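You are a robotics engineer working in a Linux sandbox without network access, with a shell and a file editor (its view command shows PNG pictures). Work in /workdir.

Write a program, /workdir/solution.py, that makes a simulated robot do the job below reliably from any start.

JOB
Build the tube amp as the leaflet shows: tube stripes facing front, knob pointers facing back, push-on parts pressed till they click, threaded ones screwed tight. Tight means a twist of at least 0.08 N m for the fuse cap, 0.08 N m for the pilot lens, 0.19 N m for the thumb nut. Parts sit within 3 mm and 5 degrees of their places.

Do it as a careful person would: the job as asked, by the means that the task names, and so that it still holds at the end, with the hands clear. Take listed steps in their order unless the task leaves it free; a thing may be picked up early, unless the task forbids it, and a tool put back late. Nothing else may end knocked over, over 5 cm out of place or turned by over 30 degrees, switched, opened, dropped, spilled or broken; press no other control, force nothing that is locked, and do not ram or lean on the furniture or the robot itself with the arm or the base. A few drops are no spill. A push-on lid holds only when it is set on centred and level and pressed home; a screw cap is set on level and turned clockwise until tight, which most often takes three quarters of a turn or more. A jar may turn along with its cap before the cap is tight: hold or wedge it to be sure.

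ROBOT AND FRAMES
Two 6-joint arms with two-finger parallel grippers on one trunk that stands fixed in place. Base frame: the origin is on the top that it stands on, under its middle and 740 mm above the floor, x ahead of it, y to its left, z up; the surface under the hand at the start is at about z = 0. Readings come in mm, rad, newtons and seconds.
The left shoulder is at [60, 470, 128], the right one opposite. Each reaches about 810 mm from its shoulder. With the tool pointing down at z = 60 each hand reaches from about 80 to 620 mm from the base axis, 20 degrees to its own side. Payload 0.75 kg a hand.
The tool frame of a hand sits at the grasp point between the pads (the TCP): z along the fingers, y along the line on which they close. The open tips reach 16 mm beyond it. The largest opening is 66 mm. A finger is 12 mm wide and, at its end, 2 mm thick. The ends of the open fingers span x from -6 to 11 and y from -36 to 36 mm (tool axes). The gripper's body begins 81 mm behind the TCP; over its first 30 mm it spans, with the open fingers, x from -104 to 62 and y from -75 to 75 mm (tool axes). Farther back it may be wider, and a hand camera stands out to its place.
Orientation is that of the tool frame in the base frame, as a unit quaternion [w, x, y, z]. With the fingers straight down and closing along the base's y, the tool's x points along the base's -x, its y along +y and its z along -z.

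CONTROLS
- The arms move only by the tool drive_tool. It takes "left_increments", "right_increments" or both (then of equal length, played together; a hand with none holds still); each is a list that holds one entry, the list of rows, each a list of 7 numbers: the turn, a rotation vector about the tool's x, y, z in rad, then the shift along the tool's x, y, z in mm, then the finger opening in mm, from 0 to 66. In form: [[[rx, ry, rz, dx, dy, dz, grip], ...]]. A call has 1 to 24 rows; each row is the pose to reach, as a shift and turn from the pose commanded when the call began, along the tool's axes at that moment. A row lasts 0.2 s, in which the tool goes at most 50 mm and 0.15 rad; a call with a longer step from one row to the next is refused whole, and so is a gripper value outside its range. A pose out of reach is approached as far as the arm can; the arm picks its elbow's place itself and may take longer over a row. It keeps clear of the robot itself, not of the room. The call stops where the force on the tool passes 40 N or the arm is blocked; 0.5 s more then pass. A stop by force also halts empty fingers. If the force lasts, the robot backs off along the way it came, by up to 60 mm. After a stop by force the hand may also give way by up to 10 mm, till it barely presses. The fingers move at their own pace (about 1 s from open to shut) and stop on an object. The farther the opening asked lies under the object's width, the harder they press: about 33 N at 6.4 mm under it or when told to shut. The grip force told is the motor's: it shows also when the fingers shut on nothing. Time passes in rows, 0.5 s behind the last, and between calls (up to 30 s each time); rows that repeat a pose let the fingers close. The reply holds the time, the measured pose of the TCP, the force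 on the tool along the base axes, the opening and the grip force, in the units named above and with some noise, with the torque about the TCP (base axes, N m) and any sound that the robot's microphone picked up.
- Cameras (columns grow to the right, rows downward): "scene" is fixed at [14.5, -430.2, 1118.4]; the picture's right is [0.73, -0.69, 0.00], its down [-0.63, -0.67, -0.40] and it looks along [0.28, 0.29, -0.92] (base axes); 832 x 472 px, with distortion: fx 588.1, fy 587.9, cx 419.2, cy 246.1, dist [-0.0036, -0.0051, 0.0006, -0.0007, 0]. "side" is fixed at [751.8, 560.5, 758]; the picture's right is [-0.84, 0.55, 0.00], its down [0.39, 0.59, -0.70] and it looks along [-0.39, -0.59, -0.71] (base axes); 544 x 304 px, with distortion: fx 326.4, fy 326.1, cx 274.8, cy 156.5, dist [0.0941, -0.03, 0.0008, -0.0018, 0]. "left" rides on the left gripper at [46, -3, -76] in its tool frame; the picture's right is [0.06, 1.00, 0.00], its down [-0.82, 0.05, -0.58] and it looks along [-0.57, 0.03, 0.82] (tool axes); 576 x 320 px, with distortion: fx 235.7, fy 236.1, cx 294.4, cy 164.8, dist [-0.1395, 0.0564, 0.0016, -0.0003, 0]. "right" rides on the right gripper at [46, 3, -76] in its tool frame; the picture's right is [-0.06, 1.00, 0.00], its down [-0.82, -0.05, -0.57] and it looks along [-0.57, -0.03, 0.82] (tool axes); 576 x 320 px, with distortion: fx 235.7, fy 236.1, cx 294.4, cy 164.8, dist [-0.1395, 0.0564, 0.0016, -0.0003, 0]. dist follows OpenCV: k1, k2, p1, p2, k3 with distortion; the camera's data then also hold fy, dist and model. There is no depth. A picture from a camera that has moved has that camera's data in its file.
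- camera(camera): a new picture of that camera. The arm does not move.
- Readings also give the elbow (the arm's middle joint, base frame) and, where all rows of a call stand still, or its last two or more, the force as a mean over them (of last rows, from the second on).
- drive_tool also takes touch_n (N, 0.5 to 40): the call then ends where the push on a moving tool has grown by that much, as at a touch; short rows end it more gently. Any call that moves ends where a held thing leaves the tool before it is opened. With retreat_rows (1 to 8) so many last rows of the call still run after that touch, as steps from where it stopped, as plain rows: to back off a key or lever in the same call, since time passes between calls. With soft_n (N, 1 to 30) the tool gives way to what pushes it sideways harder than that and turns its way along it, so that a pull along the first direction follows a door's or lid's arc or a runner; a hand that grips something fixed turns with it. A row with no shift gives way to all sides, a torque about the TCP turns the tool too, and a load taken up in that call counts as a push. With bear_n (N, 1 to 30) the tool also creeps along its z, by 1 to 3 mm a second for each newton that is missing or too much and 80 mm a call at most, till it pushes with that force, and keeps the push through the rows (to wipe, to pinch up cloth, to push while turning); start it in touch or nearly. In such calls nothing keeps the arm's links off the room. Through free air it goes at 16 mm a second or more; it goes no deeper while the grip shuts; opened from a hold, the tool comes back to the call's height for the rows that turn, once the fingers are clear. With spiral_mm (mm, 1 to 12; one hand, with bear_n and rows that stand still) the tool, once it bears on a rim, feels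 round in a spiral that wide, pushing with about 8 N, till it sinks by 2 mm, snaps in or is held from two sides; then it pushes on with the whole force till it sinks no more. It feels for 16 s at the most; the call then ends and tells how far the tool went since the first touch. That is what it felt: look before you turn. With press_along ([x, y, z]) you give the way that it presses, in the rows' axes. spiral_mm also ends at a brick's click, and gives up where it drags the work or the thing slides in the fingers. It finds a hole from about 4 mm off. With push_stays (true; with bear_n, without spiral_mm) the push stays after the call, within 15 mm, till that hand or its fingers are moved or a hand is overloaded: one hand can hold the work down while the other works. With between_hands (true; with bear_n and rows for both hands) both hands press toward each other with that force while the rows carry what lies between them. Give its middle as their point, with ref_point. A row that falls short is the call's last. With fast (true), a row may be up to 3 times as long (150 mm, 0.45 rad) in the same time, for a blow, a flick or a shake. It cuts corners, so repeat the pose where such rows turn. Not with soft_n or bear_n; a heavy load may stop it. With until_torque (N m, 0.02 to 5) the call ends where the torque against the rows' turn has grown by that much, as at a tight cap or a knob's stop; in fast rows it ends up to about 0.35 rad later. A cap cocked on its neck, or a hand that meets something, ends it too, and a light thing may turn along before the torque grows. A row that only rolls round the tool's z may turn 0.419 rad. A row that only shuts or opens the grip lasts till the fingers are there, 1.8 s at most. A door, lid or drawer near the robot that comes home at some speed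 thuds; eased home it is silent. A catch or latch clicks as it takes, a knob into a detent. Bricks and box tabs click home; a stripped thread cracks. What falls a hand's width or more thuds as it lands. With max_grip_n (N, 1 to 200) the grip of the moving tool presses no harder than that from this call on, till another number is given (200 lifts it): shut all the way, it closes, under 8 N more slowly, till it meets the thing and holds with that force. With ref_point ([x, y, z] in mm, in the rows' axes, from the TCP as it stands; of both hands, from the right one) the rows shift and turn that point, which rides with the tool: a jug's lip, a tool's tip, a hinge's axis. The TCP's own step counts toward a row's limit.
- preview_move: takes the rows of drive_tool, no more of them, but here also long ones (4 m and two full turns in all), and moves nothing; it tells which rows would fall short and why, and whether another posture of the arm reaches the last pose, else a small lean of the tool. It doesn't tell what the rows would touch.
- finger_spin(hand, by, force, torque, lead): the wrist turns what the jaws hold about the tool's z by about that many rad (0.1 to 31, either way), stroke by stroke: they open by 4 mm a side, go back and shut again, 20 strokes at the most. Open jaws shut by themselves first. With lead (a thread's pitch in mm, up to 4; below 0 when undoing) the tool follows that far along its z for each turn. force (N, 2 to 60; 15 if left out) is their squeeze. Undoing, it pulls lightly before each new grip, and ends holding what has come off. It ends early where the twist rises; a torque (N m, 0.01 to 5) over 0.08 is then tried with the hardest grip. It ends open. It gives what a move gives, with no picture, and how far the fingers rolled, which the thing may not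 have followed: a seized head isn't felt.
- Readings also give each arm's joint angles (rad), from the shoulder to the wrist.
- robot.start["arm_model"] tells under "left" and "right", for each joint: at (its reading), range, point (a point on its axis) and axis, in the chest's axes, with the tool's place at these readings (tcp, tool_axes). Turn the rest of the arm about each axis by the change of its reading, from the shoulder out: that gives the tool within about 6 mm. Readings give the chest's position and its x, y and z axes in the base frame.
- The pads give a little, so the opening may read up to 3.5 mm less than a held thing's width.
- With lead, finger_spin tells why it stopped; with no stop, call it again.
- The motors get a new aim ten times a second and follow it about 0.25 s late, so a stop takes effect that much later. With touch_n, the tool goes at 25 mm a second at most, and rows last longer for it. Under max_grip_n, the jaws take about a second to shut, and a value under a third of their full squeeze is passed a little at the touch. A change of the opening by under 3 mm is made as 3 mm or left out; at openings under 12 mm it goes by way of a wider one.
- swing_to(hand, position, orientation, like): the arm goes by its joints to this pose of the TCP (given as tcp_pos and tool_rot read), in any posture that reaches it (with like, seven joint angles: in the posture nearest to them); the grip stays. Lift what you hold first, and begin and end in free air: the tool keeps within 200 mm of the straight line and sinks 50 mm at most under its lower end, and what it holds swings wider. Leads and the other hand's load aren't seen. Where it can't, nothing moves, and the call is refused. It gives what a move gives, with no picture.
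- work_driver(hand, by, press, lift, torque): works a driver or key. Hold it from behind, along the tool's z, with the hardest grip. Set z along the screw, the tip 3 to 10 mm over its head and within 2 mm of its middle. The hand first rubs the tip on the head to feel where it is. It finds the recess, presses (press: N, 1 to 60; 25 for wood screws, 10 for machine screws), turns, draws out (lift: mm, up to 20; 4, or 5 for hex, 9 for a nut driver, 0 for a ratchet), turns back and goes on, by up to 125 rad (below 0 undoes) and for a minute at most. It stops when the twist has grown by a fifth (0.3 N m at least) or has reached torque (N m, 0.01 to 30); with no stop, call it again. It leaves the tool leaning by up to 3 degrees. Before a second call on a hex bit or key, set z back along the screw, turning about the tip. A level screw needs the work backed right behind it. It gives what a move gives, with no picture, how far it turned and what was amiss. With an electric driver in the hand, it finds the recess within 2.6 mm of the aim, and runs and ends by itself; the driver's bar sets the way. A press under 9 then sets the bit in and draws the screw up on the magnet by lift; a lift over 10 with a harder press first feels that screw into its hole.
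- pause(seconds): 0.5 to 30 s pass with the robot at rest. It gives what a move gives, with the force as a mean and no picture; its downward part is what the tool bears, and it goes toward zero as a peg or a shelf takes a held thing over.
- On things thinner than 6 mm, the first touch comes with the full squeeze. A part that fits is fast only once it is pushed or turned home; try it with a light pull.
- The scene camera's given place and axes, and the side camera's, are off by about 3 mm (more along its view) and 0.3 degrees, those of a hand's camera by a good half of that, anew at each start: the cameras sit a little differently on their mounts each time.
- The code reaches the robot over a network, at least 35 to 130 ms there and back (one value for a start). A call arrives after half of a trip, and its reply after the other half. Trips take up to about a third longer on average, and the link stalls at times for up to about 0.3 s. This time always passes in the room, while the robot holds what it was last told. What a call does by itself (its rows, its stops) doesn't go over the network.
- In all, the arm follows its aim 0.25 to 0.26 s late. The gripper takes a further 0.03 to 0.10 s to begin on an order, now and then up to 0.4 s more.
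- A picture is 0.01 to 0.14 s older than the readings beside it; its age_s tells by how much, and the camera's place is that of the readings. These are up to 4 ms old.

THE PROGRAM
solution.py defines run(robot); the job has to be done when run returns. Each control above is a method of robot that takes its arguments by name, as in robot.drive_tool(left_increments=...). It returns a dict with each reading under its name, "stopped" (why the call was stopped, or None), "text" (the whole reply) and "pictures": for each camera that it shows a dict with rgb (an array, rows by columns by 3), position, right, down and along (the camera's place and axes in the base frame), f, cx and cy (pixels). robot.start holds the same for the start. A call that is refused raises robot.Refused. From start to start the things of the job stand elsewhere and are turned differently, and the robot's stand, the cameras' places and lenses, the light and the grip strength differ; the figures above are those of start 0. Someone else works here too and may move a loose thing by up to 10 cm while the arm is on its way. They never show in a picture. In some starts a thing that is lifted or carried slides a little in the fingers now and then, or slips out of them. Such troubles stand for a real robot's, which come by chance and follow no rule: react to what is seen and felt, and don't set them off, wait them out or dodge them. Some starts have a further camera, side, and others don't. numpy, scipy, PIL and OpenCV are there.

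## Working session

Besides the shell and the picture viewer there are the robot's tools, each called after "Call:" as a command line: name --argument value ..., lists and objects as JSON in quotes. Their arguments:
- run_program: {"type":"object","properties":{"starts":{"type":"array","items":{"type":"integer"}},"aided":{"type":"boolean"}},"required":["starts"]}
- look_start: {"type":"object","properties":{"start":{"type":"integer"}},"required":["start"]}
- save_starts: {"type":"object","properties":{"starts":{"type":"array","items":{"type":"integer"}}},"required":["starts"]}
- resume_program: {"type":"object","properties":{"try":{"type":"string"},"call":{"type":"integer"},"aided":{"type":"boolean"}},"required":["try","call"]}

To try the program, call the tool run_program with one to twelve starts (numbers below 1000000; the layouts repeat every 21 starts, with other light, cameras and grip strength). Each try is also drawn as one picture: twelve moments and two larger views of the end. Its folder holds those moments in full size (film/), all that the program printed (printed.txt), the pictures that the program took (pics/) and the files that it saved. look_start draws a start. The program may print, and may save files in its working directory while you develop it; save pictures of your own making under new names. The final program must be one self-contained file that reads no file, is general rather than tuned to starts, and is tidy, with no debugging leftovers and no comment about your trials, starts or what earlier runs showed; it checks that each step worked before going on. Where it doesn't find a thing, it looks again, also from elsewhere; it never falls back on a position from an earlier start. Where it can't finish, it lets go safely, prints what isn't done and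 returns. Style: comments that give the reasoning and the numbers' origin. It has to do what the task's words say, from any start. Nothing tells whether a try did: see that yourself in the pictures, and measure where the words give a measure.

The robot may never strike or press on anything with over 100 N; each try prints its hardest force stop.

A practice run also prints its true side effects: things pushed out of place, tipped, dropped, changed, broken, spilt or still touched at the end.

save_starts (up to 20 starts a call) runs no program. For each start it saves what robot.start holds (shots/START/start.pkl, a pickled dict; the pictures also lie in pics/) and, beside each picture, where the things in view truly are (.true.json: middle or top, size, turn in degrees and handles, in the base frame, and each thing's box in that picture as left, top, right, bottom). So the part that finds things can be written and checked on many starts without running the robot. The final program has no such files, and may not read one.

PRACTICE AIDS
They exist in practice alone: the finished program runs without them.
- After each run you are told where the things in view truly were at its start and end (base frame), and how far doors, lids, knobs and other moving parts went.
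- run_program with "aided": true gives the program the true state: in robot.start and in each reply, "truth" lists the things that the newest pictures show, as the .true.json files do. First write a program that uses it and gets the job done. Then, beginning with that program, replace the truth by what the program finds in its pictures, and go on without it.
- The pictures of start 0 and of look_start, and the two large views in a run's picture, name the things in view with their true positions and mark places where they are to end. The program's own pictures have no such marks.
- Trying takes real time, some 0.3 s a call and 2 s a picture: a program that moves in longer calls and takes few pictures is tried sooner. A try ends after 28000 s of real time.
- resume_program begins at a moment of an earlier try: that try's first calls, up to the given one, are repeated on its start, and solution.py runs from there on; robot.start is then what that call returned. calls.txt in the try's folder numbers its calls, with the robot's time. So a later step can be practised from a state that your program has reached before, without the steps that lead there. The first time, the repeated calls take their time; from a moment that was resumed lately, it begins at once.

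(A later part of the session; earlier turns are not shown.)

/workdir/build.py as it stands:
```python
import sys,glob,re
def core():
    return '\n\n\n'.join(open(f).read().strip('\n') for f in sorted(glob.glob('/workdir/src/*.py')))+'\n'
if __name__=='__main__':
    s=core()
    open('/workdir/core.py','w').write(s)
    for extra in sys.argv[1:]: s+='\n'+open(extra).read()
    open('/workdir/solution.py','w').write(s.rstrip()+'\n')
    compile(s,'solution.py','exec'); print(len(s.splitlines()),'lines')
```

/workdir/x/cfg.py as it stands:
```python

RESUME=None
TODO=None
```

```bash
cd /workdir && cat src/f_cell.py
```

```text
# ------------------------------------------------------------------------------------------------
# The work cell: what stands where, and ways through it
# ------------------------------------------------------------------------------------------------

TABLE = box((-150, 900), (-900, 900), (-100, 0))
# The table's top as the scene camera shows it, and the stretch of it on which the arms work well.
TOP_X, TOP_Y = (-70, 700), (-665, 560)
FIELD_X, FIELD_Y = (80, 580), (-580, 505)
HALVES = ((10, np.inf), (-np.inf, -10))  # the left arm's share of y and the right arm's
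TALLEST = 110  # no loose part is higher: a tube in its ring reaches 103


def rod(start, end, radius):
    middle = aligned(pose(np.add(start, end) / 2), np.subtract(end, start))
    return Solid(middle, np.array([radius, radius, norm(np.subtract(end, start)) / 2]), True)


class Cell:
    def __init__(self, robot):
        self.robot, self.ear = robot, Ear()
        self.arms = [Arm(robot, side, self.ear) for side in ("left", "right")]
        self.random = np.random.default_rng(1)
        # The trunk is a pole that rises from the origin and leans back by 0.3; each arm stands on a foot under its shoulder.
        # All are taken as wide as the robot itself keeps its arms off them.
        self.furniture = [TABLE, cylinder(0, 0, (0, 90), 55), rod((0, 0, 0), (-240, 0, 800), 52)]
        self.furniture += [cylinder(*arm.shoulder[:2], zs, radius) for arm in self.arms for zs, radius in (((0, 90), 120), ((0, 130), 92))]
        self.chassis = Stand(CHASSIS, [CHASSIS_BODY, *CHASSIS_FITTINGS])
        self.boards = [Stand(TUBE_BOARD, [BOARD_BODY, *TUBE_BOARD_FITTINGS]), Stand(KNOB_BOARD, [BOARD_BODY, *KNOB_BOARD_FITTINGS])]
        self.leaflet = Stand(LEAFLET, [LEAFLET_BODY])
        self.seats, self.parts = chassis_seats(self.chassis), []
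        self.unseen = [box(FIELD_X, FIELD_Y, (0, STUD_TOP)), box((480, 700), (-660, -170), (0, 300))]  # may hold things not yet found
        self.last_seen = {}  # by kind, where a missing part last was
        self.mistakes = []  # kind and place of what looked like a part only from afar

    def things(self, but=()):
        """The solids of all that stands on the table."""
        return [solid for thing in [self.chassis, *self.boards, self.leaflet, *self.parts] if thing not in but for solid in thing.solids()]

    def loose_solids(self, but=()):
        return [solid for part in self.parts if not part.seat and part not in but for solid in part.solids()]

    def solids(self, arm, but=()):
        """All that this arm must keep clear of."""
        other = self.other(arm)
        joints = [place_of(frame) for frame in joint_frames(other.shoulder, other.joints)]
        links = [rod(joints[1], joints[2], 50), rod(joints[2], joints[4], 50), box((-105, 65), (-78, 78), (-230, TIP)).moved(other.tool)]
        return self.furniture + links + self.things([*but, arm.part])

    def gaps(self, arm, joints, opening, solids, load=None):
        """The least gap between the solids and the arm, its hand and its load (spheres in tool axes)."""
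        spheres = hand_spheres(opening) if load is None else np.vstack([hand_spheres(opening), load])
        links, radii = arm_spheres(arm.shoulder, joints)
        return np.minimum(clearance(solids, apply(arm.tool_at(joints), spheres[:, :3]), spheres[:, 3]),
                          clearance(solids, links[..., 4:, :], radii[4:]))

    def route(self, arm, goal):
        """Joint angles, a row apart, on a free way to the goal. Ways grow from both ends, first upward and then
        at random, till two of them can be joined."""
        ends, solids = np.array([arm.joints, goal]), self.solids(arm)
        opening, load = (arm.width, arm.part.load) if arm.part else (max(arm.opening, arm.width), None)
        outline = BODY_SPHERES[:, :3] if load is None else np.vstack([BODY_SPHERES, load])[:, :3]
        end_gaps = [(group, self.gaps(arm, ends, opening, group, load)) for group in (solids, self.unseen)]

        def leg(start, end):
            """Steps that move no part of the hand by much more than 12 mm."""
            points = apply(arm.tool_at(np.linspace(start, end, 13)), np.vstack([outline, TIP * Z]))
            return np.linspace(start, end, int(norm(np.diff(points, axis=0), axis=-1).max()) + 2)[1:]

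        def free(start, end, boldness):
            """The hand strays some 10 mm from a fast path; near the ends it may be as close to things as it is there."""
            path = leg(start, end)
            allowance = 0.2 * (1 - boldness) * norm(place_of(arm.tool_at(path))[:, None] - place_of(arm.tool_at(ends)), axis=-1) - 1.5
            return all(np.all(self.gaps(arm, path, opening, group, load) >= np.minimum((gaps + allowance).min(1), 20 - 10 * boldness))
                       for group, gaps in end_gaps)

        def raised(joints, height):
            """The tool that much higher, or if that is out of reach, the wrist drawn in with its angles kept."""
            out = arm.joints_for(shift(z=height) @ arm.tool_at(joints))
            if joint_slack(out) > 0 and np.abs(out - joints).max() < 0.8:
                return out
            return np.clip(joints + height / 400 * np.array([0, -1, 0, 0, np.cos(joints[3]), 0]), JOINT_LOW, JOINT_HIGH)

        def stops():
            trees = [[[end]] for end in ends]
            if free(*ends, 0):
                return ends
            for n in range(400):
                tree, others, boldness = trees[n % 2], trees[1 - n % 2], min(n / 150, 1)
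                if n < 8:
                    way, stop = tree[-1], raised(tree[-1][-1], 45)
                else:
                    way = tree[self.random.integers(len(tree))]
                    stop = raised(way[-1], self.random.uniform(0, 80)) + self.random.normal(0, self.random.uniform(0.02, 0.4), 6)
                if joint_slack(stop) >= 0 and free(way[-1], stop, boldness):
                    tree.append(way + [stop])
                    for other in sorted(others, key=lambda other: norm(other[-1] - stop))[:4]:
                        if free(stop, other[-1], boldness):
                            return (tree[-1] + other[::-1])[::1 - 2 * (n % 2)]
            raise Trouble(f"no free way for the {arm.side} arm")

        way = stops()
        path = np.vstack([leg(start, end) for start, end in zip(way, way[1:])])
        # Three steps make a row in the open, one near things.
        row = np.cumsum(1 / np.clip(self.gaps(arm, path, opening, solids, load) // 8, 1, 3) + 1e-6).astype(int)
        return path[np.r_[np.diff(row, prepend=0)[:-1] > 0, True]]

    def travel(self, arm, joints):
        stopped = arm.follow(self.route(arm, joints), rest=1)
        if stopped:
            raise Trouble(f"the {arm.side} arm was stopped on its way: {stopped}")

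    def other(self, arm):
        return self.arms[1 - self.arms.index(arm)]

    def park(self, arm):
        """Beside its own foot an arm is out of the other's way and out of the scene camera's view of the table."""
        joints = arm.joints_for(shift(200, np.sign(arm.shoulder[1]) * 560, 300) @ HAND_DOWN)
        if np.abs(joints - arm.joints).max() > 0.15:
            self.travel(arm, joints)

    def viewpoints(self, arm, targets, distances, tilts, count=150):
        """Free postures that aim the hand's camera at one of the targets, from a distance and at an angle from
        straight above within these bounds. Gives their joint angles and camera poses."""
        n, random = 8000, self.random
        about = turn(Z, random.uniform(0, 2 * np.pi, n))
        cameras = about @ turn(Y, rad(random.uniform(*tilts, n))) @ turn(Z, random.uniform(0, 2 * np.pi, n)) @ HAND_DOWN
        aim = cameras[:, :3, :3] @ unit(np.array([0, -0.25, 1]))  # the fingers cover part of the picture's lower half
        cameras[:, :3, 3] = random.choice(np.reshape(targets, (-1, 3)), n) - aim * random.uniform(*distances, (n, 1))
        joints = arm.joints_for(cameras @ inv(arm.mount))
        keep = np.flatnonzero(joint_slack(joints) > 0.03)[:3 * count]
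        if len(keep):
            keep = keep[self.gaps(arm, joints[keep], arm.opening, self.solids(arm) + self.unseen) >= 18][:count]
        return joints[keep], cameras[keep]

    def look_from_best(self, arm, joints, merits):
        """Takes a picture from the posture of the highest merit, less a little for the way there."""
        for i in np.argsort(0.1 * np.abs(joints - arm.joints).max(1) - merits)[:8]:
            try:
                self.travel(arm, joints[i])
                return self.look(arm)
            except Trouble:
                continue
        raise Trouble(f"the {arm.side} arm finds no place to look from")

    def look(self, arm):
        """A picture by the hand's camera. Where it shows the chassis, that tells the arm's errors and
        how far the chassis has slid: a Kalman update of both."""
        view, chassis = arm.picture(), self.chassis
        if arm.part:
            arm.part.move(arm.tool @ arm.part.hold)

        def seen_through_errors():
            """The twist of the chassis that the picture would show for each error and each slide."""
            lever = carried(place_of(chassis.frame) - place_of(arm.tool @ arm.mount))
            return np.hstack([-lever @ arm.error_slopes(), np.eye(6)]), lever

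        slopes, lever = seen_through_errors()
        doubt, unmodelled = block_diag(arm.doubt, chassis.doubt), lever @ VIEW_ERROR @ lever.T
        prior = slopes @ doubt @ slopes.T + unmodelled
        found = fit(view, CHASSIS, chassis.frame, 2 * prior, self.things()[1:])
        # Right fits hit 60 to 90 percent of the marks, wrong ones under 40.
        view.tracked = found is not None and found.hits >= 40 and found.share >= 0.5
        if view.tracked:
            seen, noise = found.alone(chassis.frame, 2 * prior)
            noise += unmodelled + spread((0.25, 0.25, 0.05), 0.15)  # a model error, as for all things
            seen, errors, frame, change = inv(view.frame) @ nudged(chassis.frame, seen), arm.errors, chassis.frame, np.zeros(24)
            for _ in range(2):
                slopes, _ = seen_through_errors()
                gain = doubt @ slopes.T @ inv(slopes @ doubt @ slopes.T + noise)
                change = gain @ (twist_between(chassis.frame, arm.tool @ arm.mount @ seen) + slopes @ change)
                arm.errors, chassis.frame = errors + change[:18], nudged(frame, change[18:])
            doubt = (np.eye(24) - gain @ slopes) @ doubt
            arm.doubt, chassis.doubt = doubt[:18, :18], doubt[18:, 18:]
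            arm.locate(view)
            for part in self.parts:
                if part is arm.part:
                    part.move(arm.tool @ part.hold)
                elif part.seat:
                    part.move(chassis.frame @ inv(frame) @ part.frame)
        return view

    def slid(self):
        """Allows for the chassis having slid a little under a push."""
        self.chassis.doubt = self.chassis.doubt + spread((0, 0, 0.15), (0.4, 0.4, 0))

    def calibrate(self, arm):
        """Looks at the chassis from the postures that tell most about the arm's errors. Gives the views."""
        targets = apply(self.chassis.frame, grid((-120, 120), (-70, 40), 10).reshape(-1, 3) + PLATE * Z)
        joints, _ = self.viewpoints(arm, targets, (170, 300), (0, 50))
        views = []
        while sum(view.tracked for view in views) < 7:  # after seven the next view is foreseen within 0.5 mm
            if len(views) > 14:
                raise Trouble(f"the {arm.side} camera does not make out the chassis")
            news = [np.linalg.slogdet(np.eye(6) + inv(4 * VIEW_ERROR) @ slopes @ arm.doubt @ slopes.T)[1]
                    for slopes in map(arm.error_slopes, joints)]
            views.append(self.look_from_best(arm, joints, 0.4 * np.array(news)))
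            joints = joints[np.abs(joints - arm.joints).max(1) > 0.15]
        return views

    def survey(self, arm, xs, ys, earlier=()):
        """Takes pictures till the table within these bounds has been seen three times from near, as far as the arm can."""
        def sighted(camera):
            """Marks the points that lie in the picture's upper part or between the fingers."""
            x, y, z = np.moveaxis((points - camera[..., None, :3, 3]) @ camera[..., :3, :3], -1, 0)
            steep = camera[..., None, 2, 3] > 0.62 * np.sqrt(x * x + y * y + z * z)
            return steep & (z < 380) & (y > -0.62 * z) & (np.abs(x) < 1.1 * z) & ((y < -0.12 * z) | (y < 0.6 * z) & (np.abs(x) < 0.25 * z))

        points = self.places(xs, ys)[::5, ::5].reshape(-1, 3)
        points = points[clearance(self.obstacles(self.parts), points[:, None] + 10 * Z, 0) > 0]
        joints, cameras = self.viewpoints(arm, points, (210, 310), (0, 35), 300)
        sights, views = sighted(cameras), []
        wanted = np.maximum(3 * sights.any(0) - sum(sighted(view.frame) for view in earlier), 0)
        while len(views) < 15 and len(joints) and (wanted > 0).mean() > 0.04 and (sights * wanted).any():
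            merits = (sights * wanted ** 2).sum(1)
            views.append(self.look_from_best(arm, joints, 3 * merits / merits.max()))
            wanted = np.maximum(wanted - sighted(views[-1].frame), 0)
            fresh = norm(place_of(cameras) - views[-1].eye, axis=1) > 70
            joints, cameras, sights = joints[fresh], cameras[fresh], sights[fresh]
        return views

    def scene_views(self):
        for arm in self.arms:
            self.park(arm)
        return [View(self.ear.listen(self.robot.camera(camera="scene"))["pictures"]["scene"])]

    def get_to_know(self):
        """Finds chassis and boards in the scene camera's picture, learns the arms' errors and finds the parts."""
        scene = self.scene_views()
        self.chassis.search(scene, (180, 480), (-200, 120))
        self.chassis.doubt = np.zeros((6, 6))  # it defines the world till it is touched
        self.boards[0].search(scene, (240, 440), (140, 360))
        self.boards[1].search(scene, (240, 440), (-480, -280))
        self.unseen[0] = box(FIELD_X, FIELD_Y, (0, TALLEST))
        views = []
        for arm, half in zip(self.arms, HALVES):
            fresh = self.calibrate(arm) + self.survey(arm, FIELD_X, np.clip(FIELD_Y, *half))
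            self.park(arm)
            for view in fresh:
                arm.locate(view)
            views += fresh
        self.leaflet.search([view for view in views if view.eye[1] < -150], (460, 580), (-480, -340), (-16, 17))
        self.find_parts(KINDS.values(), views, FIELD_X, FIELD_Y)
        self.unseen = []
        lens = KINDS["pilot lens"]  # if it hides its dome, the fuse cap may have been taken for it
        if not all(self.inspect(part) for part in list(self.parts) if part.kind is lens):
            self.look_for(lens)

    def follow_stands(self):
        """Finds out by the scene camera whether someone has moved the chassis or a board, with all that is on it."""
        scene = self.scene_views()
        for stand in (self.chassis, *self.boards):
            (x, y, _), yaw, moved = place_of(stand.frame), np.degrees(yaw_of(stand.frame)), Stand(stand.shape, stand.body)
            stayed = moved.search(scene, (x - 4, x + 4), (y - 4, y + 4), (yaw, yaw + 1))
            if moved.search(scene, (x - 112, x + 112), (y - 112, y + 112), (yaw - 40, yaw + 41)) > 1.3 * stayed:
                for part in self.parts:
                    if stand.covers(part.core):
                        part.move(moved.frame @ inv(stand.frame) @ part.frame)
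                stand.frame, stand.doubt = moved.frame, moved.doubt

    def missing(self, kind):
        return kind.count - sum(part.kind is kind for part in self.parts)

    def look_for(self, kind):
        """Surveys ever more of the table till no part of this kind is missing: first round the place where one was last seen."""
        areas, views, place = [(FIELD_X, FIELD_Y), (TOP_X, TOP_Y)], [], self.last_seen.get(kind)
        if place is not None:  # it may have been moved by 100 mm, or have rolled
            areas.insert(0, (np.clip(place[0] + [-130, 130], *TOP_X), np.clip(place[1] + [-130, 130], *TOP_Y)))
        for xs, ys in areas:
            if not self.missing(kind):
                break
            known = self.unseen
            self.unseen = known + [box(xs, ys, (0, TALLEST))]
            try:
                for arm, half in zip(self.arms, HALVES):
                    if np.ptp(np.clip(ys, *half)) > 10:
                        self.park(self.other(arm))
                        views += self.survey(arm, xs, np.clip(ys, *half), views)
            finally:
                self.unseen = known
            for _ in range(3):
                for part in self.find_parts([kind], views, xs, ys) if views and self.missing(kind) else ():
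                    self.inspect(part)
        for part in list(self.parts):  # it may be listed as something else
            if self.missing(kind) and not part.sure and part in self.parts:
                self.inspect(part)
        if not self.missing(kind):
            self.last_seen.pop(kind, None)

    def floors(self, points):
        """The places under these points on which something may rest."""
        places = points * [1.0, 1, 0]
        for stand in (*self.boards, self.chassis):
            places[stand.covers(places), 2] = 2 * stand.body[0].half[2]
        return places

    def places(self, xs, ys):
        return self.floors(grid(xs, ys, 4))

    def rings(self, kind):
        """The seats in which the boards hold parts of this kind."""
        tubes, knobs = self.boards
        rings = {"small tube": (tubes, SMALL_RINGS, 10.5, 6), "power tube": (tubes, BIG_RINGS, 10, 14), "rectifier": (tubes, BIG_RINGS, 10, 14),
                 "fuse cap": (knobs, [FUSE_RING], 8.7, 21), "pilot lens": (knobs, [LENS_RING], 9, 7), "guard": (knobs, [(0, -60)], 20, 0)}
        board, places, height, depth = rings.get(kind.name, (None, [], 0, 0))
        return [Seat(kind, board, shift(*at, height), (depth,) * (depth > 0), 2) for at in places]

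    def sockets(self, kind):
        """All seats in which a loose part of this kind may stand."""
        return self.rings(kind) + [seat for seat in self.seats if seat.kind is kind and not seat.fast]

    def obstacles(self, but=()):
        """The solids in which no part can be: all but the tops that it may rest on."""
        fittings = [solid for board in self.boards for solid in board.solids()[1:]]
        return self.furniture[1:] + fittings + self.things([*but, *self.boards])

    def find_parts(self, kinds, views, xs, ys):
        """Adds the parts of these kinds that are missing from the list, as far as the views show them within the bounds. Gives them."""
        for stand in (*self.boards, self.leaflet):
            for view in views:
                if norm(view.eye - place_of(stand.frame)) < 450:
                    stand.refine(view, self.things([stand]))
        places, known = self.places(xs, ys), len(self.parts)
        weights = view_weights(views, places + 15 * Z, self.things())

        def plausibility(kind, frame):
            """Parts are laid out on their board, and what has proved a mistake is tried again only for want of anything better."""
            core = apply(frame, [kind.core * Z])[0]
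            astray = self.boards[kind.board].solids()[0].distance(core) > 130
            return 0.75 ** astray * 0.6 ** sum(kind is mistaken and norm(place - core) < 15 for mistaken, place in self.mistakes)

        for kind in filter(self.missing, kinds):
            homes = [seat for seat in self.sockets(kind) if seat.part or seat not in self.seats]
            found = seek(kind, views, places, weights, self.furniture + self.things(), homes, [seat.frame for seat in homes], self.random)
            for score, frame in sorted(((score * plausibility(kind, frame), frame) for score, frame in found), key=lambda find: -find[0]):
                if self.missing(kind) and score > 0.25 and kind.fits_among(self.loose_solids(), frame, 5):
                    self.parts.append(Part(kind, frame))
        return self.parts[known:]

    def look_closely(self, arm, part, earlier):
        """A picture of the part from near, from another side than the earlier ones and so that its ends and mark show."""
        joints, cameras = self.viewpoints(arm, part.core, (125, 190), (0, 66))
        eyes, others = place_of(cameras), [solid for solid in self.things([part]) if solid.half.min() > 5]

        def shown(points, cameras):
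            hidden = [np.any([solid.hides(points, eye, 3) for solid in others], 0) for eye in place_of(cameras)]
            return arm.would_show(cameras, points) & ~np.array(hidden, bool).reshape(len(cameras), len(points))

        def mark_shown(cameras):
            """For each camera and each spin of the part: how squarely the mark would show, from 0 to 1."""
            frames = part.frame @ turn(Z, rad(np.arange(0, 360, 15)))
            middles = apply(frames, [part.kind.shape.mark[:, :3].mean(0)])[:, 0]
            square = np.clip(3 * part.kind.shape.facing_mark(apply(inv(frames), place_of(cameras))).T - 1.1, 0, 1)
            return square * shown(middles, cameras) * (middles[:, 2] > part.core[2] - 45)

        sights = unit(eyes - part.core)
        apart = np.min([angle_between(sights, view.eye - part.core) for view in earlier] + [np.full(len(eyes), rad(55))], 0)
        slant = np.abs(np.sin(2 * angle_between(sights, axis_of(part.frame))))
        whole = shown(apply(part.frame, np.r_[part.kind.spheres[:, :3], [part.kind.core * Z]]), cameras).mean(1)
        merits = 2 * apart + slant + 4 * whole - norm(eyes - part.core, axis=1) / 150
        if isinstance(part.shape, Marked):
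            merits += 5 * mark_shown(cameras)[:, 0]
        elif part.kind.marked:
            searched = mark_shown(np.reshape([view.frame for view in earlier], (-1, 4, 4))).max(0, initial=0)
            merits += 10 * np.maximum(mark_shown(cameras) - searched, 0).mean(1)
        return self.look_from_best(arm, joints, merits)

    def nearest_arm(self, point):
        return min(self.arms, key=lambda arm: norm(point - arm.shoulder))

    def examine(self, part, views):
        """Finds the part's pose in close views. Gives its likeness plus the share of its edges that are hit, by how much
        it beats every quite different pose, and how clearly its mark shows."""
        kind, others = part.kind, self.things([part])
        places = self.places(*(part.core[:2, None] + [-8, 8]))
        # A loose neighbour that seems to be in its way may itself be wrongly placed.
        solids = [TABLE] + self.things([other for other in self.parts if not kind.fits_among(other.solids(), part.frame, 3)])
        sockets = self.sockets(kind)
        guesses = [part.frame] + [seat.frame for seat in sockets if norm(place_of(seat.frame) + kind.core * Z - part.core) < 25]
        found = seek(kind, views, places, view_weights(views, places + 15 * Z, others), solids, sockets, guesses, self.random)
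        score, frame = found[0]
        rival = max([other for other, way in found if axis_of(way) @ axis_of(frame) < 0.5], default=0)
        part.frame, part.doubt = frame, spread(4, 2)
        share, mark = part.match(views, others)
        return score + share, score - rival, mark

    def inspect(self, part):
        """Takes close pictures till the part's pose is beyond doubt. Says whether it is there, and else drops it from the list."""
        arm = self.nearest_arm(part.core)
        self.park(self.other(arm))
        views = [self.look_closely(arm, part, [])]
        while len(views) < (7 if part.kind.marked else 5):
            views.append(self.look_closely(arm, part, views))
            score, lead, mark = self.examine(part, views)
            clear = lead > 0.05 and mark > CLEAR_MARK + 0.05 or len(views) > 3 and mark > CLEAR_MARK
            if clear and score > part.kind.clutter + 0.15 or len(views) > 2 and score < 0.8:
                break
        if mark < CLEAR_MARK:
            part.shape = part.kind.shape
        if score < part.kind.clutter:
            self.mistakes.append((part.kind, part.core))
        if self.is_twin(part, views, score):
            return False
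        if score < part.kind.clutter:
            self.unseen += part.solids() if score > 0.85 else []  # something may be there all the same
            self.lose(part)
            return False
        if self.is_neighbour(part, views, score):
            self.mistakes.append((part.kind, part.core))
            self.lose(part)
            return False
        part.straighten()
        part.sure = part.checked = True
        return True

    def read_mark(self, part):
        """Takes close pictures of a seated part till its mark shows. Gives how far that is turned from its place, or None."""
        arm, views = self.nearest_arm(apply(part.seat.frame, [(0, -150, 100)])[0]), []  # a stripe shows only from the front
        self.park(self.other(arm))
        while len(views) < 4:
            views.append(self.look_closely(arm, part, views))
            expected, part.frame, part.doubt = part.frame, part.seat.frame, spread(0.7, 0.7)
            if part.match(views, self.things([part]))[1] > CLEAR_MARK and len(views) > 1:
                return yaw_of(inv(part.seat.frame) @ part.frame)
            if not part.oriented:
                part.frame, part.shape = expected, Marked(part.kind.shape)
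        return None

    def is_twin(self, part, views, score):
        """Whether the close views show the part's twin rather than itself. If so, it changes names with one of that kind."""
        kind = KINDS.get(part.kind.twin)
        if not kind or part.sure or sum(other.sure for other in self.parts if other.kind is kind) == kind.count:
            return False
        twin, index = part.taken_for(kind), self.parts.index(part)
        self.parts[index] = twin
        twin.sure = self.examine(twin, views)[0] > max(score, kind.clutter)
        if not twin.sure:
            self.parts[index] = part
        elif self.missing(kind) < 0:
            index = next(i for i, other in enumerate(self.parts) if other.kind is kind and not other.sure)
            self.parts[index] = self.parts[index].taken_for(part.kind)
        return twin.sure

    def is_neighbour(self, part, views, score):
        """Whether another listed part fills its place and fits the close views better."""
        def in_way(other):
            return not other.seat and not part.kind.fits_among(other.solids(), part.frame, 4)

        listed = self.parts
        self.parts = [other for other in listed if other is not part]  # or it would hide the other one
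        better = not part.sure and any(in_way(other) and self.examine(other, views)[0] > score and in_way(other) for other in self.parts)
        self.parts = listed
        return better

    def lose(self, part):
        self.parts.remove(part)
        part.seat = None
        if part.sure or part.kind not in self.last_seen:
            self.last_seen[part.kind] = part.core
```

```bash
cd /workdir && cat go.sh && ./go.sh None None
```

```text
#!/bin/bash
# go.sh "RESUME" "TODO" [extra]
printf "\nRESUME=$1\nTODO=$2\n" > x/cfg.py; python3 build.py x/dev.py x/cfg.py x/r.py $3
2487 lines
```

Call:
run_program --starts '[210,219,222,224,225,226,227,228]' --aided true

```text
start 210: the program ran to its end; ended at 2771 s after 1342 calls; force stops 0; side effects: none; picture: runs/045_start210/film.png
truly, at the start (base frame, mm): amp chassis middle [307.0, -47.0, 90.0], turned 5.0 degrees; tube guard middle [351.0, -458.0, 24.0], turned -1.0 degrees; small tube middle [244.0, 307.0, 38.0], turned -90.0 degrees; tube shield middle [435.0, 213.0, 23.0], turned -47.0 degrees; small tube middle [244.0, 245.0, 38.0], turned -90.0 degrees; tube shield middle [427.0, 325.0, 23.0], turned 166.0 degrees; small tube middle [244.0, 183.0, 38.0], turned -90.0 degrees; tube shield middle [372.0, 183.0, 39.0], turned -90.0 degrees; power tube middle [308.0, 245.0, 56.0], turned -65.0 degrees; power tube middle [308.0, 183.0, 56.0], turned -125.0 degrees; rectifier tube middle [308.0, 307.0, 52.0], turned -75.0 degrees; filter capacitor middle [398.0, 279.0, 22.0], turned 79.0 degrees; filter capacitor middle [432.0, 157.0, 22.0], turned 144.0 degrees; amp knob middle [257.0, -329.0, 17.0], turned -141.0 degrees; amp knob middle [317.0, -330.0, 17.0], turned -61.0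 degrees; amp knob middle [377.0, -330.0, 17.0], turned -21.0 degrees
truly, at the end (base frame, mm): amp chassis middle [307.0, -47.0, 90.0], turned 5.0 degrees; tube guard middle [307.0, -48.0, 164.0], turned 5.0 degrees; small tube middle [300.0, -109.0, 86.0], turned 163.0 degrees; tube shield middle [300.0, -108.0, 87.0], turned 84.0 degrees; small tube middle [209.0, -116.0, 86.0], turned -102.0 degrees; tube shield middle [209.0, -116.0, 87.0], turned -176.0 degrees; small tube middle [255.0, -112.0, 86.0], turned -66.0 degrees; tube shield middle [255.0, -112.0, 87.0], turned -29.0 degrees; power tube middle [249.0, -52.0, 103.0], turned 6.0 degrees; power tube middle [307.0, -47.0, 103.0], turned 4.0 degrees; rectifier tube middle [365.0, -42.0, 99.0], turned 5.0 degrees; filter capacitor middle [272.0, 24.0, 94.0], turned 6.0 degrees; filter capacitor middle [329.0, 29.0, 94.0], turned -169.0 degrees; amp knob middle [347.0, -116.0, 68.0], turned 4.0 degrees; amp knob middle [425.0, -109.0, 68.0], turned 6.0 degrees; amp knob middle [386.0, -113.0, 68.0], turned 6.0 degrees
[138] Trouble: a fuse cap is not where it seemed to be.
[269] Trouble: a knob is not where it seemed to be.
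[900] Trouble: the power tube faces the wrong way.
['18@1340'] 20 cpu 266 wall 3394

start 219: the program ran to its end; ended at 3340 s after 1528 calls; force stops 0; side effects: none; picture: runs/045_start219/film.png
truly, at the start (base frame, mm): amp chassis middle [320.0, -44.0, 90.0], turned -169.0 degrees; tube guard middle [340.0, -455.0, 24.0], turned 0.0 degrees; small tube middle [231.0, 309.0, 38.0], turned -87.0 degrees; tube shield middle [376.0, 325.0, 23.0], turned 129.0 degrees; small tube middle [234.0, 247.0, 38.0], turned -87.0 degrees; tube shield middle [359.0, 199.0, 23.0], turned 9.0 degrees; small tube middle [237.0, 185.0, 38.0], turned -87.0 degrees; tube shield middle [436.0, 165.0, 23.0], turned -96.0 degrees; power tube middle [298.0, 250.0, 56.0], turned -62.0 degrees; power tube middle [301.0, 188.0, 56.0], turned -122.0 degrees; rectifier tube middle [294.0, 312.0, 52.0], turned -72.0 degrees; filter capacitor middle [438.0, 341.0, 22.0], turned 146.0 degrees; filter capacitor middle [429.0, 272.0, 22.0], turned 82.0 degrees; amp knob middle [250.0, -318.0, 17.0], turned -69.0 degrees; amp knob middle [305.0, -327.0, 17.0], turned -60.0 degrees; amp knob middle [365.0, -327.0, 17.0], turned -20.0 degrees
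truly, at the end (base frame, mm): amp chassis middle [320.0, -44.0, 90.0], turned -169.0 degrees; tube guard middle [320.0, -44.0, 164.0], turned 11.0 degrees; small tube middle [410.0, 35.0, 86.0], turned 13.0 degrees; tube shield middle [365.0, 27.0, 87.0], turned 89.0 degrees; small tube middle [320.0, 18.0, 86.0], turned 116.0 degrees; tube shield middle [320.0, 18.0, 87.0], turned 133.0 degrees; small tube middle [365.0, 27.0, 86.0], turned -119.0 degrees; tube shield middle [410.0, 35.0, 87.0], turned 114.0 degrees; power tube middle [320.0, -44.0, 103.0], turned -170.0 degrees; power tube middle [377.0, -32.0, 103.0], turned -168.0 degrees; rectifier tube middle [263.0, -55.0, 99.0], turned -168.0 degrees; filter capacitor middle [363.0, -111.0, 94.0], turned 110.0 degrees; filter capacitor middle [306.0, -122.0, 94.0], turned 47.0 degrees; amp knob middle [272.0, 21.0, 68.0], turned -168.0 degrees; amp knob middle [234.0, 13.0, 68.0], turned -168.0 degrees; amp knob middle [196.0, 5.0, 68.0], turned -169.0 degrees
[471] Trouble: the knob faces the wrong way.
[519] Trouble: the knob faces the wrong way.
[1034] Trouble: the right arm was stopped on its way: stopped in row 5 (right hand): the held thing left the tool; the commanded pose is now the measured one
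[1345] Trouble: the right arm was stopped on its way: stopped in row 6 (right hand): the held thing left the tool; the commanded pose is now the measured one
['18@1526'] 20 cpu 302 wall 3884

start 222: the program ran to its end; ended at 3391 s after 1618 calls; force stops 0; side effects: none; picture: runs/045_start222/film.png
truly, at the start (base frame, mm): amp chassis middle [355.0, -6.0, 90.0], turned 6.0 degrees; tube guard middle [346.0, -469.0, 24.0], turned 5.0 degrees; small tube middle [231.0, 308.0, 38.0], turned -87.0 degrees; tube shield middle [408.0, 285.0, 23.0], turned -143.0 degrees; small tube middle [234.0, 246.0, 38.0], turned -87.0 degrees; tube shield middle [353.0, 303.0, 23.0], turned -32.0 degrees; small tube middle [237.0, 184.0, 38.0], turned -87.0 degrees; tube shield middle [364.0, 190.0, 39.0], turned -87.0 degrees; power tube middle [298.0, 249.0, 56.0], turned -62.0 degrees; power tube middle [301.0, 187.0, 56.0], turned -122.0 degrees; rectifier tube middle [295.0, 311.0, 52.0], turned -72.0 degrees; filter capacitor middle [413.0, 351.0, 22.0], turned -105.0 degrees; filter capacitor middle [433.0, 186.0, 22.0], turned -91.0 degrees; amp knob middle [254.0, -344.0, 17.0], turned -167.0 degrees; amp knob middle [301.0, -344.0, 17.0], turned -55.0 degrees; amp knob middle [361.0, -339.0, 17.0], turned -15.0 degrees
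truly, at the end (base frame, mm): amp chassis middle [355.0, -6.0, 90.0], turned 6.0 degrees; tube guard middle [355.0, -7.0, 164.0], turned 6.0 degrees; small tube middle [258.0, -76.0, 86.0], turned -129.0 degrees; tube shield middle [304.0, -72.0, 87.0], turned -101.0 degrees; small tube middle [349.0, -67.0, 86.0], turned 126.0 degrees; tube shield middle [349.0, -67.0, 87.0], turned 25.0 degrees; small tube middle [304.0, -72.0, 86.0], turned -121.0 degrees; tube shield middle [258.0, -76.0, 87.0], turned -30.0 degrees; power tube middle [355.0, -6.0, 103.0], turned 5.0 degrees; power tube middle [298.0, -12.0, 103.0], turned 5.0 degrees; rectifier tube middle [413.0, -1.0, 99.0], turned 5.0 degrees; filter capacitor middle [319.0, 64.0, 94.0], turned 12.0 degrees; filter capacitor middle [377.0, 70.0, 94.0], turned 76.0 degrees; amp knob middle [396.0, -75.0, 68.0], turned 7.0 degrees; amp knob middle [474.0, -67.0, 68.0], turned 6.0 degrees; amp knob middle [435.0, -71.0, 68.0], turned 4.0 degrees
[655] Trouble: the shield has levered another part out.
[830] Trouble: the shield has levered another part out.
[892] Trouble: the shield has levered another part out.
[946] Trouble: the shield has levered another part out.
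['18@1616'] 20 cpu 306 wall 4014

start 224: the program ran to its end; ended at 3752 s after 1760 calls; force stops 3, the hardest at 45 N; side effects: none; picture: runs/045_start224/film.png
truly, at the start (base frame, mm): amp chassis middle [356.0, -45.0, 90.0], turned -178.0 degrees; tube guard middle [340.0, -455.0, 24.0], turned 0.0 degrees; small tube middle [248.0, 308.0, 38.0], turned -97.0 degrees; tube shield middle [375.0, 292.0, 39.0], turned -97.0 degrees; small tube middle [241.0, 246.0, 38.0], turned -97.0 degrees; tube shield middle [368.0, 231.0, 39.0], turned -97.0 degrees; small tube middle [233.0, 185.0, 38.0], turned -97.0 degrees; tube shield middle [421.0, 150.0, 23.0], turned -7.0 degrees; power tube middle [304.0, 238.0, 56.0], turned -72.0 degrees; power tube middle [296.0, 177.0, 56.0], turned -132.0 degrees; rectifier tube middle [312.0, 300.0, 52.0], turned -82.0 degrees; filter capacitor middle [445.0, 285.0, 22.0], turned 124.0 degrees; filter capacitor middle [445.0, 204.0, 22.0], turned -179.0 degrees; amp knob middle [245.0, -327.0, 17.0], turned -140.0 degrees; amp knob middle [305.0, -327.0, 17.0], turned -60.0 degrees; amp knob middle [365.0, -327.0, 17.0], turned -20.0 degrees
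truly, at the end (base frame, mm): amp chassis middle [356.0, -45.0, 90.0], turned -178.0 degrees; tube guard middle [355.0, -45.0, 164.0], turned 2.0 degrees; small tube middle [412.0, 17.0, 86.0], turned -68.0 degrees; tube shield middle [412.0, 17.0, 87.0], turned 16.0 degrees; small tube middle [366.0, 16.0, 86.0], turned -87.0 degrees; tube shield middle [458.0, 19.0, 87.0], turned 10.0 degrees; small tube middle [458.0, 19.0, 86.0], turned 164.0 degrees; tube shield middle [366.0, 16.0, 87.0], turned -164.0 degrees; power tube middle [414.0, -43.0, 103.0], turned -178.0 degrees; power tube middle [356.0, -45.0, 103.0], turned -176.0 degrees; rectifier tube middle [298.0, -46.0, 99.0], turned -175.0 degrees; filter capacitor middle [329.0, -119.0, 94.0], turned 86.0 degrees; filter capacitor middle [387.0, -118.0, 94.0], turned 153.0 degrees; amp knob middle [280.0, 25.0, 68.0], turned -177.0 degrees; amp knob middle [319.0, 26.0, 68.0], turned -178.0 degrees; amp knob middle [241.0, 24.0, 68.0], turned -178.0 degrees
[167] Trouble: a fuse cap is not where it seemed to be.
[198] Trouble: the left arm was stopped: a pose is out of reach.
[216] Trouble: the left arm was stopped: a pose is out of reach.
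[553] Trouble: the knob has not gone home.
[634] Trouble: the knob faces the wrong way.
[746] Trouble: a knob is not where it seemed to be.
[991] Trouble: the shield has levered another part out.
['18@1758'] 20 cpu 355 wall 4355

start 225: the program ran to its end; ended at 2711 s after 1327 calls; force stops 0; side effects: none; picture: runs/045_start225/film.png
truly, at the start (base frame, mm): amp chassis middle [305.0, -60.0, 90.0], turned 0.0 degrees; tube guard middle [340.0, -455.0, 24.0], turned 0.0 degrees; small tube middle [240.0, 307.0, 38.0], turned -90.0 degrees; tube shield middle [432.0, 158.0, 23.0], turned -75.0 degrees; small tube middle [240.0, 245.0, 38.0], turned -90.0 degrees; tube shield middle [368.0, 244.0, 39.0], turned -90.0 degrees; small tube middle [240.0, 183.0, 38.0], turned -90.0 degrees; tube shield middle [368.0, 182.0, 39.0], turned -90.0 degrees; power tube middle [304.0, 244.0, 56.0], turned -65.0 degrees; power tube middle [304.0, 182.0, 56.0], turned -125.0 degrees; rectifier tube middle [304.0, 306.0, 52.0], turned -75.0 degrees; filter capacitor middle [358.0, 324.0, 22.0], turned -32.0 degrees; filter capacitor middle [432.0, 213.0, 46.0], turned -90.0 degrees; amp knob middle [245.0, -327.0, 17.0], turned -140.0 degrees; amp knob middle [305.0, -327.0, 17.0], turned -60.0 degrees; amp knob middle [365.0, -327.0, 17.0], turned -20.0 degrees
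truly, at the end (base frame, mm): amp chassis middle [305.0, -60.0, 90.0], turned 0.0 degrees; tube guard middle [304.0, -61.0, 164.0], turned 0.0 degrees; small tube middle [247.0, -120.0, 86.0], turned 139.0 degrees; tube shield middle [293.0, -120.0, 87.0], turned 97.0 degrees; small tube middle [201.0, -120.0, 86.0], turned 104.0 degrees; tube shield middle [247.0, -120.0, 87.0], turned -13.0 degrees; small tube middle [293.0, -120.0, 86.0], turned 147.0 degrees; tube shield middle [201.0, -120.0, 87.0], turned 174.0 degrees; power tube middle [247.0, -60.0, 103.0], turned -1.0 degrees; power tube middle [305.0, -60.0, 103.0], turned 0.0 degrees; rectifier tube middle [363.0, -60.0, 99.0], turned -1.0 degrees; filter capacitor middle [334.0, 14.0, 94.0], turned 90.0 degrees; filter capacitor middle [276.0, 14.0, 94.0], turned -65.0 degrees; amp knob middle [339.0, -132.0, 68.0], turned 1.0 degrees; amp knob middle [417.0, -133.0, 68.0], turned 0.0 degrees; amp knob middle [378.0, -133.0, 68.0], turned 1.0 degrees
[607] Trouble: the shield has levered another part out.
[870] Trouble: the power tube faces the wrong way.
['18@1325'] 20 cpu 258 wall 3251

start 226: the program ran to its end; ended at 3195 s after 1486 calls; force stops 3, the hardest at 44 N; side effects: none; picture: runs/045_start226/film.png
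truly, at the start (base frame, mm): amp chassis middle [268.0, -47.0, 90.0], turned 7.0 degrees; tube guard middle [340.0, -455.0, 24.0], turned 0.0 degrees; small tube middle [244.0, 307.0, 38.0], turned -90.0 degrees; tube shield middle [368.0, 317.0, 23.0], turned -79.0 degrees; small tube middle [244.0, 245.0, 38.0], turned -90.0 degrees; tube shield middle [372.0, 245.0, 39.0], turned -90.0 degrees; small tube middle [244.0, 183.0, 38.0], turned -90.0 degrees; tube shield middle [449.0, 186.0, 23.0], turned -129.0 degrees; power tube middle [308.0, 245.0, 56.0], turned -65.0 degrees; power tube middle [308.0, 183.0, 56.0], turned -125.0 degrees; rectifier tube middle [308.0, 307.0, 52.0], turned -75.0 degrees; filter capacitor middle [463.0, 330.0, 22.0], turned -82.0 degrees; filter capacitor middle [433.0, 244.0, 22.0], turned -51.0 degrees; amp knob middle [244.0, -314.0, 17.0], turned 150.0 degrees; amp knob middle [305.0, -327.0, 17.0], turned -60.0 degrees; amp knob middle [365.0, -327.0, 17.0], turned -20.0 degrees
truly, at the end (base frame, mm): amp chassis middle [268.0, -47.0, 90.0], turned 7.0 degrees; tube guard middle [267.0, -47.0, 164.0], turned 6.0 degrees; small tube middle [171.0, -119.0, 86.0], turned -174.0 degrees; tube shield middle [263.0, -108.0, 87.0], turned -89.0 degrees; small tube middle [217.0, -113.0, 86.0], turned -126.0 degrees; tube shield middle [217.0, -113.0, 87.0], turned -84.0 degrees; small tube middle [263.0, -108.0, 86.0], turned -180.0 degrees; tube shield middle [171.0, -119.0, 87.0], turned -56.0 degrees; power tube middle [210.0, -54.0, 103.0], turned 6.0 degrees; power tube middle [268.0, -47.0, 103.0], turned 6.0 degrees; rectifier tube middle [325.0, -41.0, 99.0], turned 6.0 degrees; filter capacitor middle [288.0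, 30.0, 94.0], turned 58.0 degrees; filter capacitor middle [230.0, 23.0, 94.0], turned 99.0 degrees; amp knob middle [310.0, -115.0, 68.0], turned 7.0 degrees; amp knob middle [387.0, -106.0, 68.0], turned 7.0 degrees; amp knob middle [348.0, -110.0, 68.0], turned 6.0 degrees
[216] Trouble: the right hand has come down on something.
[752] Trouble: the shield has levered another part out.
[816] Trouble: the shield has levered another part out.
[1120] Trouble: the right arm was stopped: stopped in row 2 (right hand): the force on the tool passed its limit at 44 N (the readings are from after the sto
[1131] Trouble: the right arm was stopped: stopped in row 2 (right hand): the force on the tool passed its limit at 42 N (the readings are from after the sto
[1142] Trouble: the right arm was stopped: stopped in row 4 (right hand): the force on the tool passed its limit at 43 N (the readings are from after the sto
['18@1484'] 20 cpu 286 wall 3751

start 227: the program ran to its end; ended at 2929 s after 1390 calls; force stops 0; side effects: none; picture: runs/045_start227/film.png
truly, at the start (base frame, mm): amp chassis middle [382.0, -22.0, 90.0], turned -175.0 degrees; tube guard middle [340.0, -455.0, 24.0], turned 0.0 degrees; small tube middle [241.0, 313.0, 38.0], turned -92.0 degrees; tube shield middle [410.0, 161.0, 23.0], turned 0.0 degrees; small tube middle [239.0, 251.0, 38.0], turned -92.0 degrees; tube shield middle [401.0, 281.0, 23.0], turned -142.0 degrees; small tube middle [237.0, 189.0, 38.0], turned -92.0 degrees; tube shield middle [365.0, 185.0, 39.0], turned -92.0 degrees; power tube middle [303.0, 249.0, 56.0], turned -67.0 degrees; power tube middle [301.0, 187.0, 56.0], turned -127.0 degrees; rectifier tube middle [305.0, 311.0, 52.0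], turned -77.0 degrees; filter capacitor middle [401.0, 480.0, 14.0], turned -79.0 degrees; filter capacitor middle [430.0, 213.0, 46.0], turned -92.0 degrees; amp knob middle [245.0, -327.0, 17.0], turned -140.0 degrees; amp knob middle [305.0, -327.0, 17.0], turned -60.0 degrees; amp knob middle [365.0, -327.0, 17.0], turned -20.0 degrees
truly, at the end (base frame, mm): amp chassis middle [382.0, -22.0, 90.0], turned -175.0 degrees; tube guard middle [382.0, -23.0, 164.0], turned -175.0 degrees; small tube middle [389.0, 39.0, 86.0], turned -147.0 degrees; tube shield middle [389.0, 39.0, 87.0], turned 134.0 degrees; small tube middle [434.0, 43.0, 86.0], turned 168.0 degrees; tube shield middle [480.0, 48.0, 87.0], turned 132.0 degrees; small tube middle [480.0, 48.0, 86.0], turned -175.0 degrees; tube shield middle [434.0, 43.0, 87.0], turned -149.0 degrees; power tube middle [440.0, -16.0, 103.0], turned -176.0 degrees; power tube middle [382.0, -22.0, 103.0], turned -174.0 degrees; rectifier tube middle [324.0, -27.0, 99.0], turned -176.0 degrees; filter capacitor middle [360.0, -98.0, 94.0], turned -78.0 degrees; filter capacitor middle [418.0, -93.0, 94.0], turned -157.0 degrees; amp knob middle [264.0, 40.0, 68.0], turned -174.0 degrees; amp knob middle [303.0, 43.0, 68.0], turned -174.0 degrees; amp knob middle [342.0, 47.0, 68.0], turned -173.0 degrees
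[936] Trouble: the guard has not gone home.
['18@1388'] 20 cpu 256 wall 3481

start 228: the program ran to its end; ended at 5534 s after 2581 calls; force stops 19, the hardest at 49 N; side effects: none; picture: runs/045_start228/film.png
truly, at the start (base frame, mm): amp chassis middle [320.0, -77.0, 90.0], turned -90.0 degrees; tube guard middle [350.0, -460.0, 24.0], turned -3.0 degrees; small tube middle [244.0, 307.0, 38.0], turned -90.0 degrees; tube shield middle [446.0, 325.0, 23.0], turned -175.0 degrees; small tube middle [244.0, 245.0, 38.0], turned -90.0 degrees; tube shield middle [438.0, 123.0, 15.0], turned -105.0 degrees; small tube middle [244.0, 183.0, 38.0], turned -90.0 degrees; tube shield middle [386.0, 179.0, 23.0], turned -93.0 degrees; power tube middle [308.0, 245.0, 56.0], turned -65.0 degrees; power tube middle [308.0, 183.0, 56.0], turned -125.0 degrees; rectifier tube middle [308.0, 307.0, 52.0], turned -75.0 degrees; filter capacitor middle [400.0, 335.0, 22.0], turned 33.0 degrees; filter capacitor middle [365.0, 279.0, 22.0], turned 120.0 degrees; amp knob middle [261.0, -328.0, 17.0], turned -143.0 degrees; amp knob middle [321.0, -331.0, 17.0], turned -63.0 degrees; amp knob middle [381.0, -334.0, 17.0], turned -23.0 degrees
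truly, at the end (base frame, mm): amp chassis middle [320.0, -77.0, 90.0], turned -90.0 degrees; tube guard middle [319.0, -76.0, 164.0], turned -90.0 degrees; small tube middle [260.0, -18.0, 86.0], turned -134.0 degrees; tube shield middle [260.0, -64.0, 87.0], turned -161.0 degrees; small tube middle [260.0, 28.0, 86.0], turned -1.0 degrees; tube shield middle [260.0, -18.0, 87.0], turned -62.0 degrees; small tube middle [260.0, -64.0, 86.0], turned 152.0 degrees; tube shield middle [260.0, 28.0, 87.0], turned -7.0 degrees; power tube middle [320.0, -19.0, 103.0], turned -90.0 degrees; power tube middle [320.0, -77.0, 103.0], turned -88.0 degrees; rectifier tube middle [320.0, -135.0, 99.0], turned -90.0 degrees; filter capacitor middle [394.0, -48.0, 94.0], turned -142.0 degrees; filter capacitor middle [394.0, -106.0, 94.0], turned -31.0 degrees; amp knob middle [248.0, -149.0, 68.0], turned -90.0 degrees; amp knob middle [248.0, -188.0, 68.0], turned -90.0 degrees; amp knob middle [248.0, -110.0, 68.0], turned -90.0 degrees
[135] Trouble: a fuse cap is not where it seemed to be.
[267] Trouble: the fuse cap does not go into its place.
[321] Trouble: the fuse cap does not go into its place.
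[361] Trouble: a fuse cap is not where it seemed to be.
[918] Trouble: the shield has levered another part out.
[1087] Trouble: the capacitor has not gone home.
[1180] Trouble: the capacitor has not gone home.
[1231] Trouble: the capacitor has not gone home.
[1294] Trouble: the capacitor has not gone home.
[1323] Trouble: a capacitor is not where it seemed to be.
[1535] Trouble: the left arm was stopped: stopped in row 6 (left hand): the force on the tool passed its limit at 40 N (the readings are from after the stop)
[1747] Trouble: the capacitor has not gone home.
[1838] Trouble: the capacitor has not gone home.
[1904] Trouble: the capacitor has not gone home.
[1976] Trouble: the capacitor has not gone home.
[2044] Trouble: the capacitor has not gone home.
[2104] Trouble: the capacitor has not gone home.
['18@2579'] 19 cpu 553 wall 6107
```

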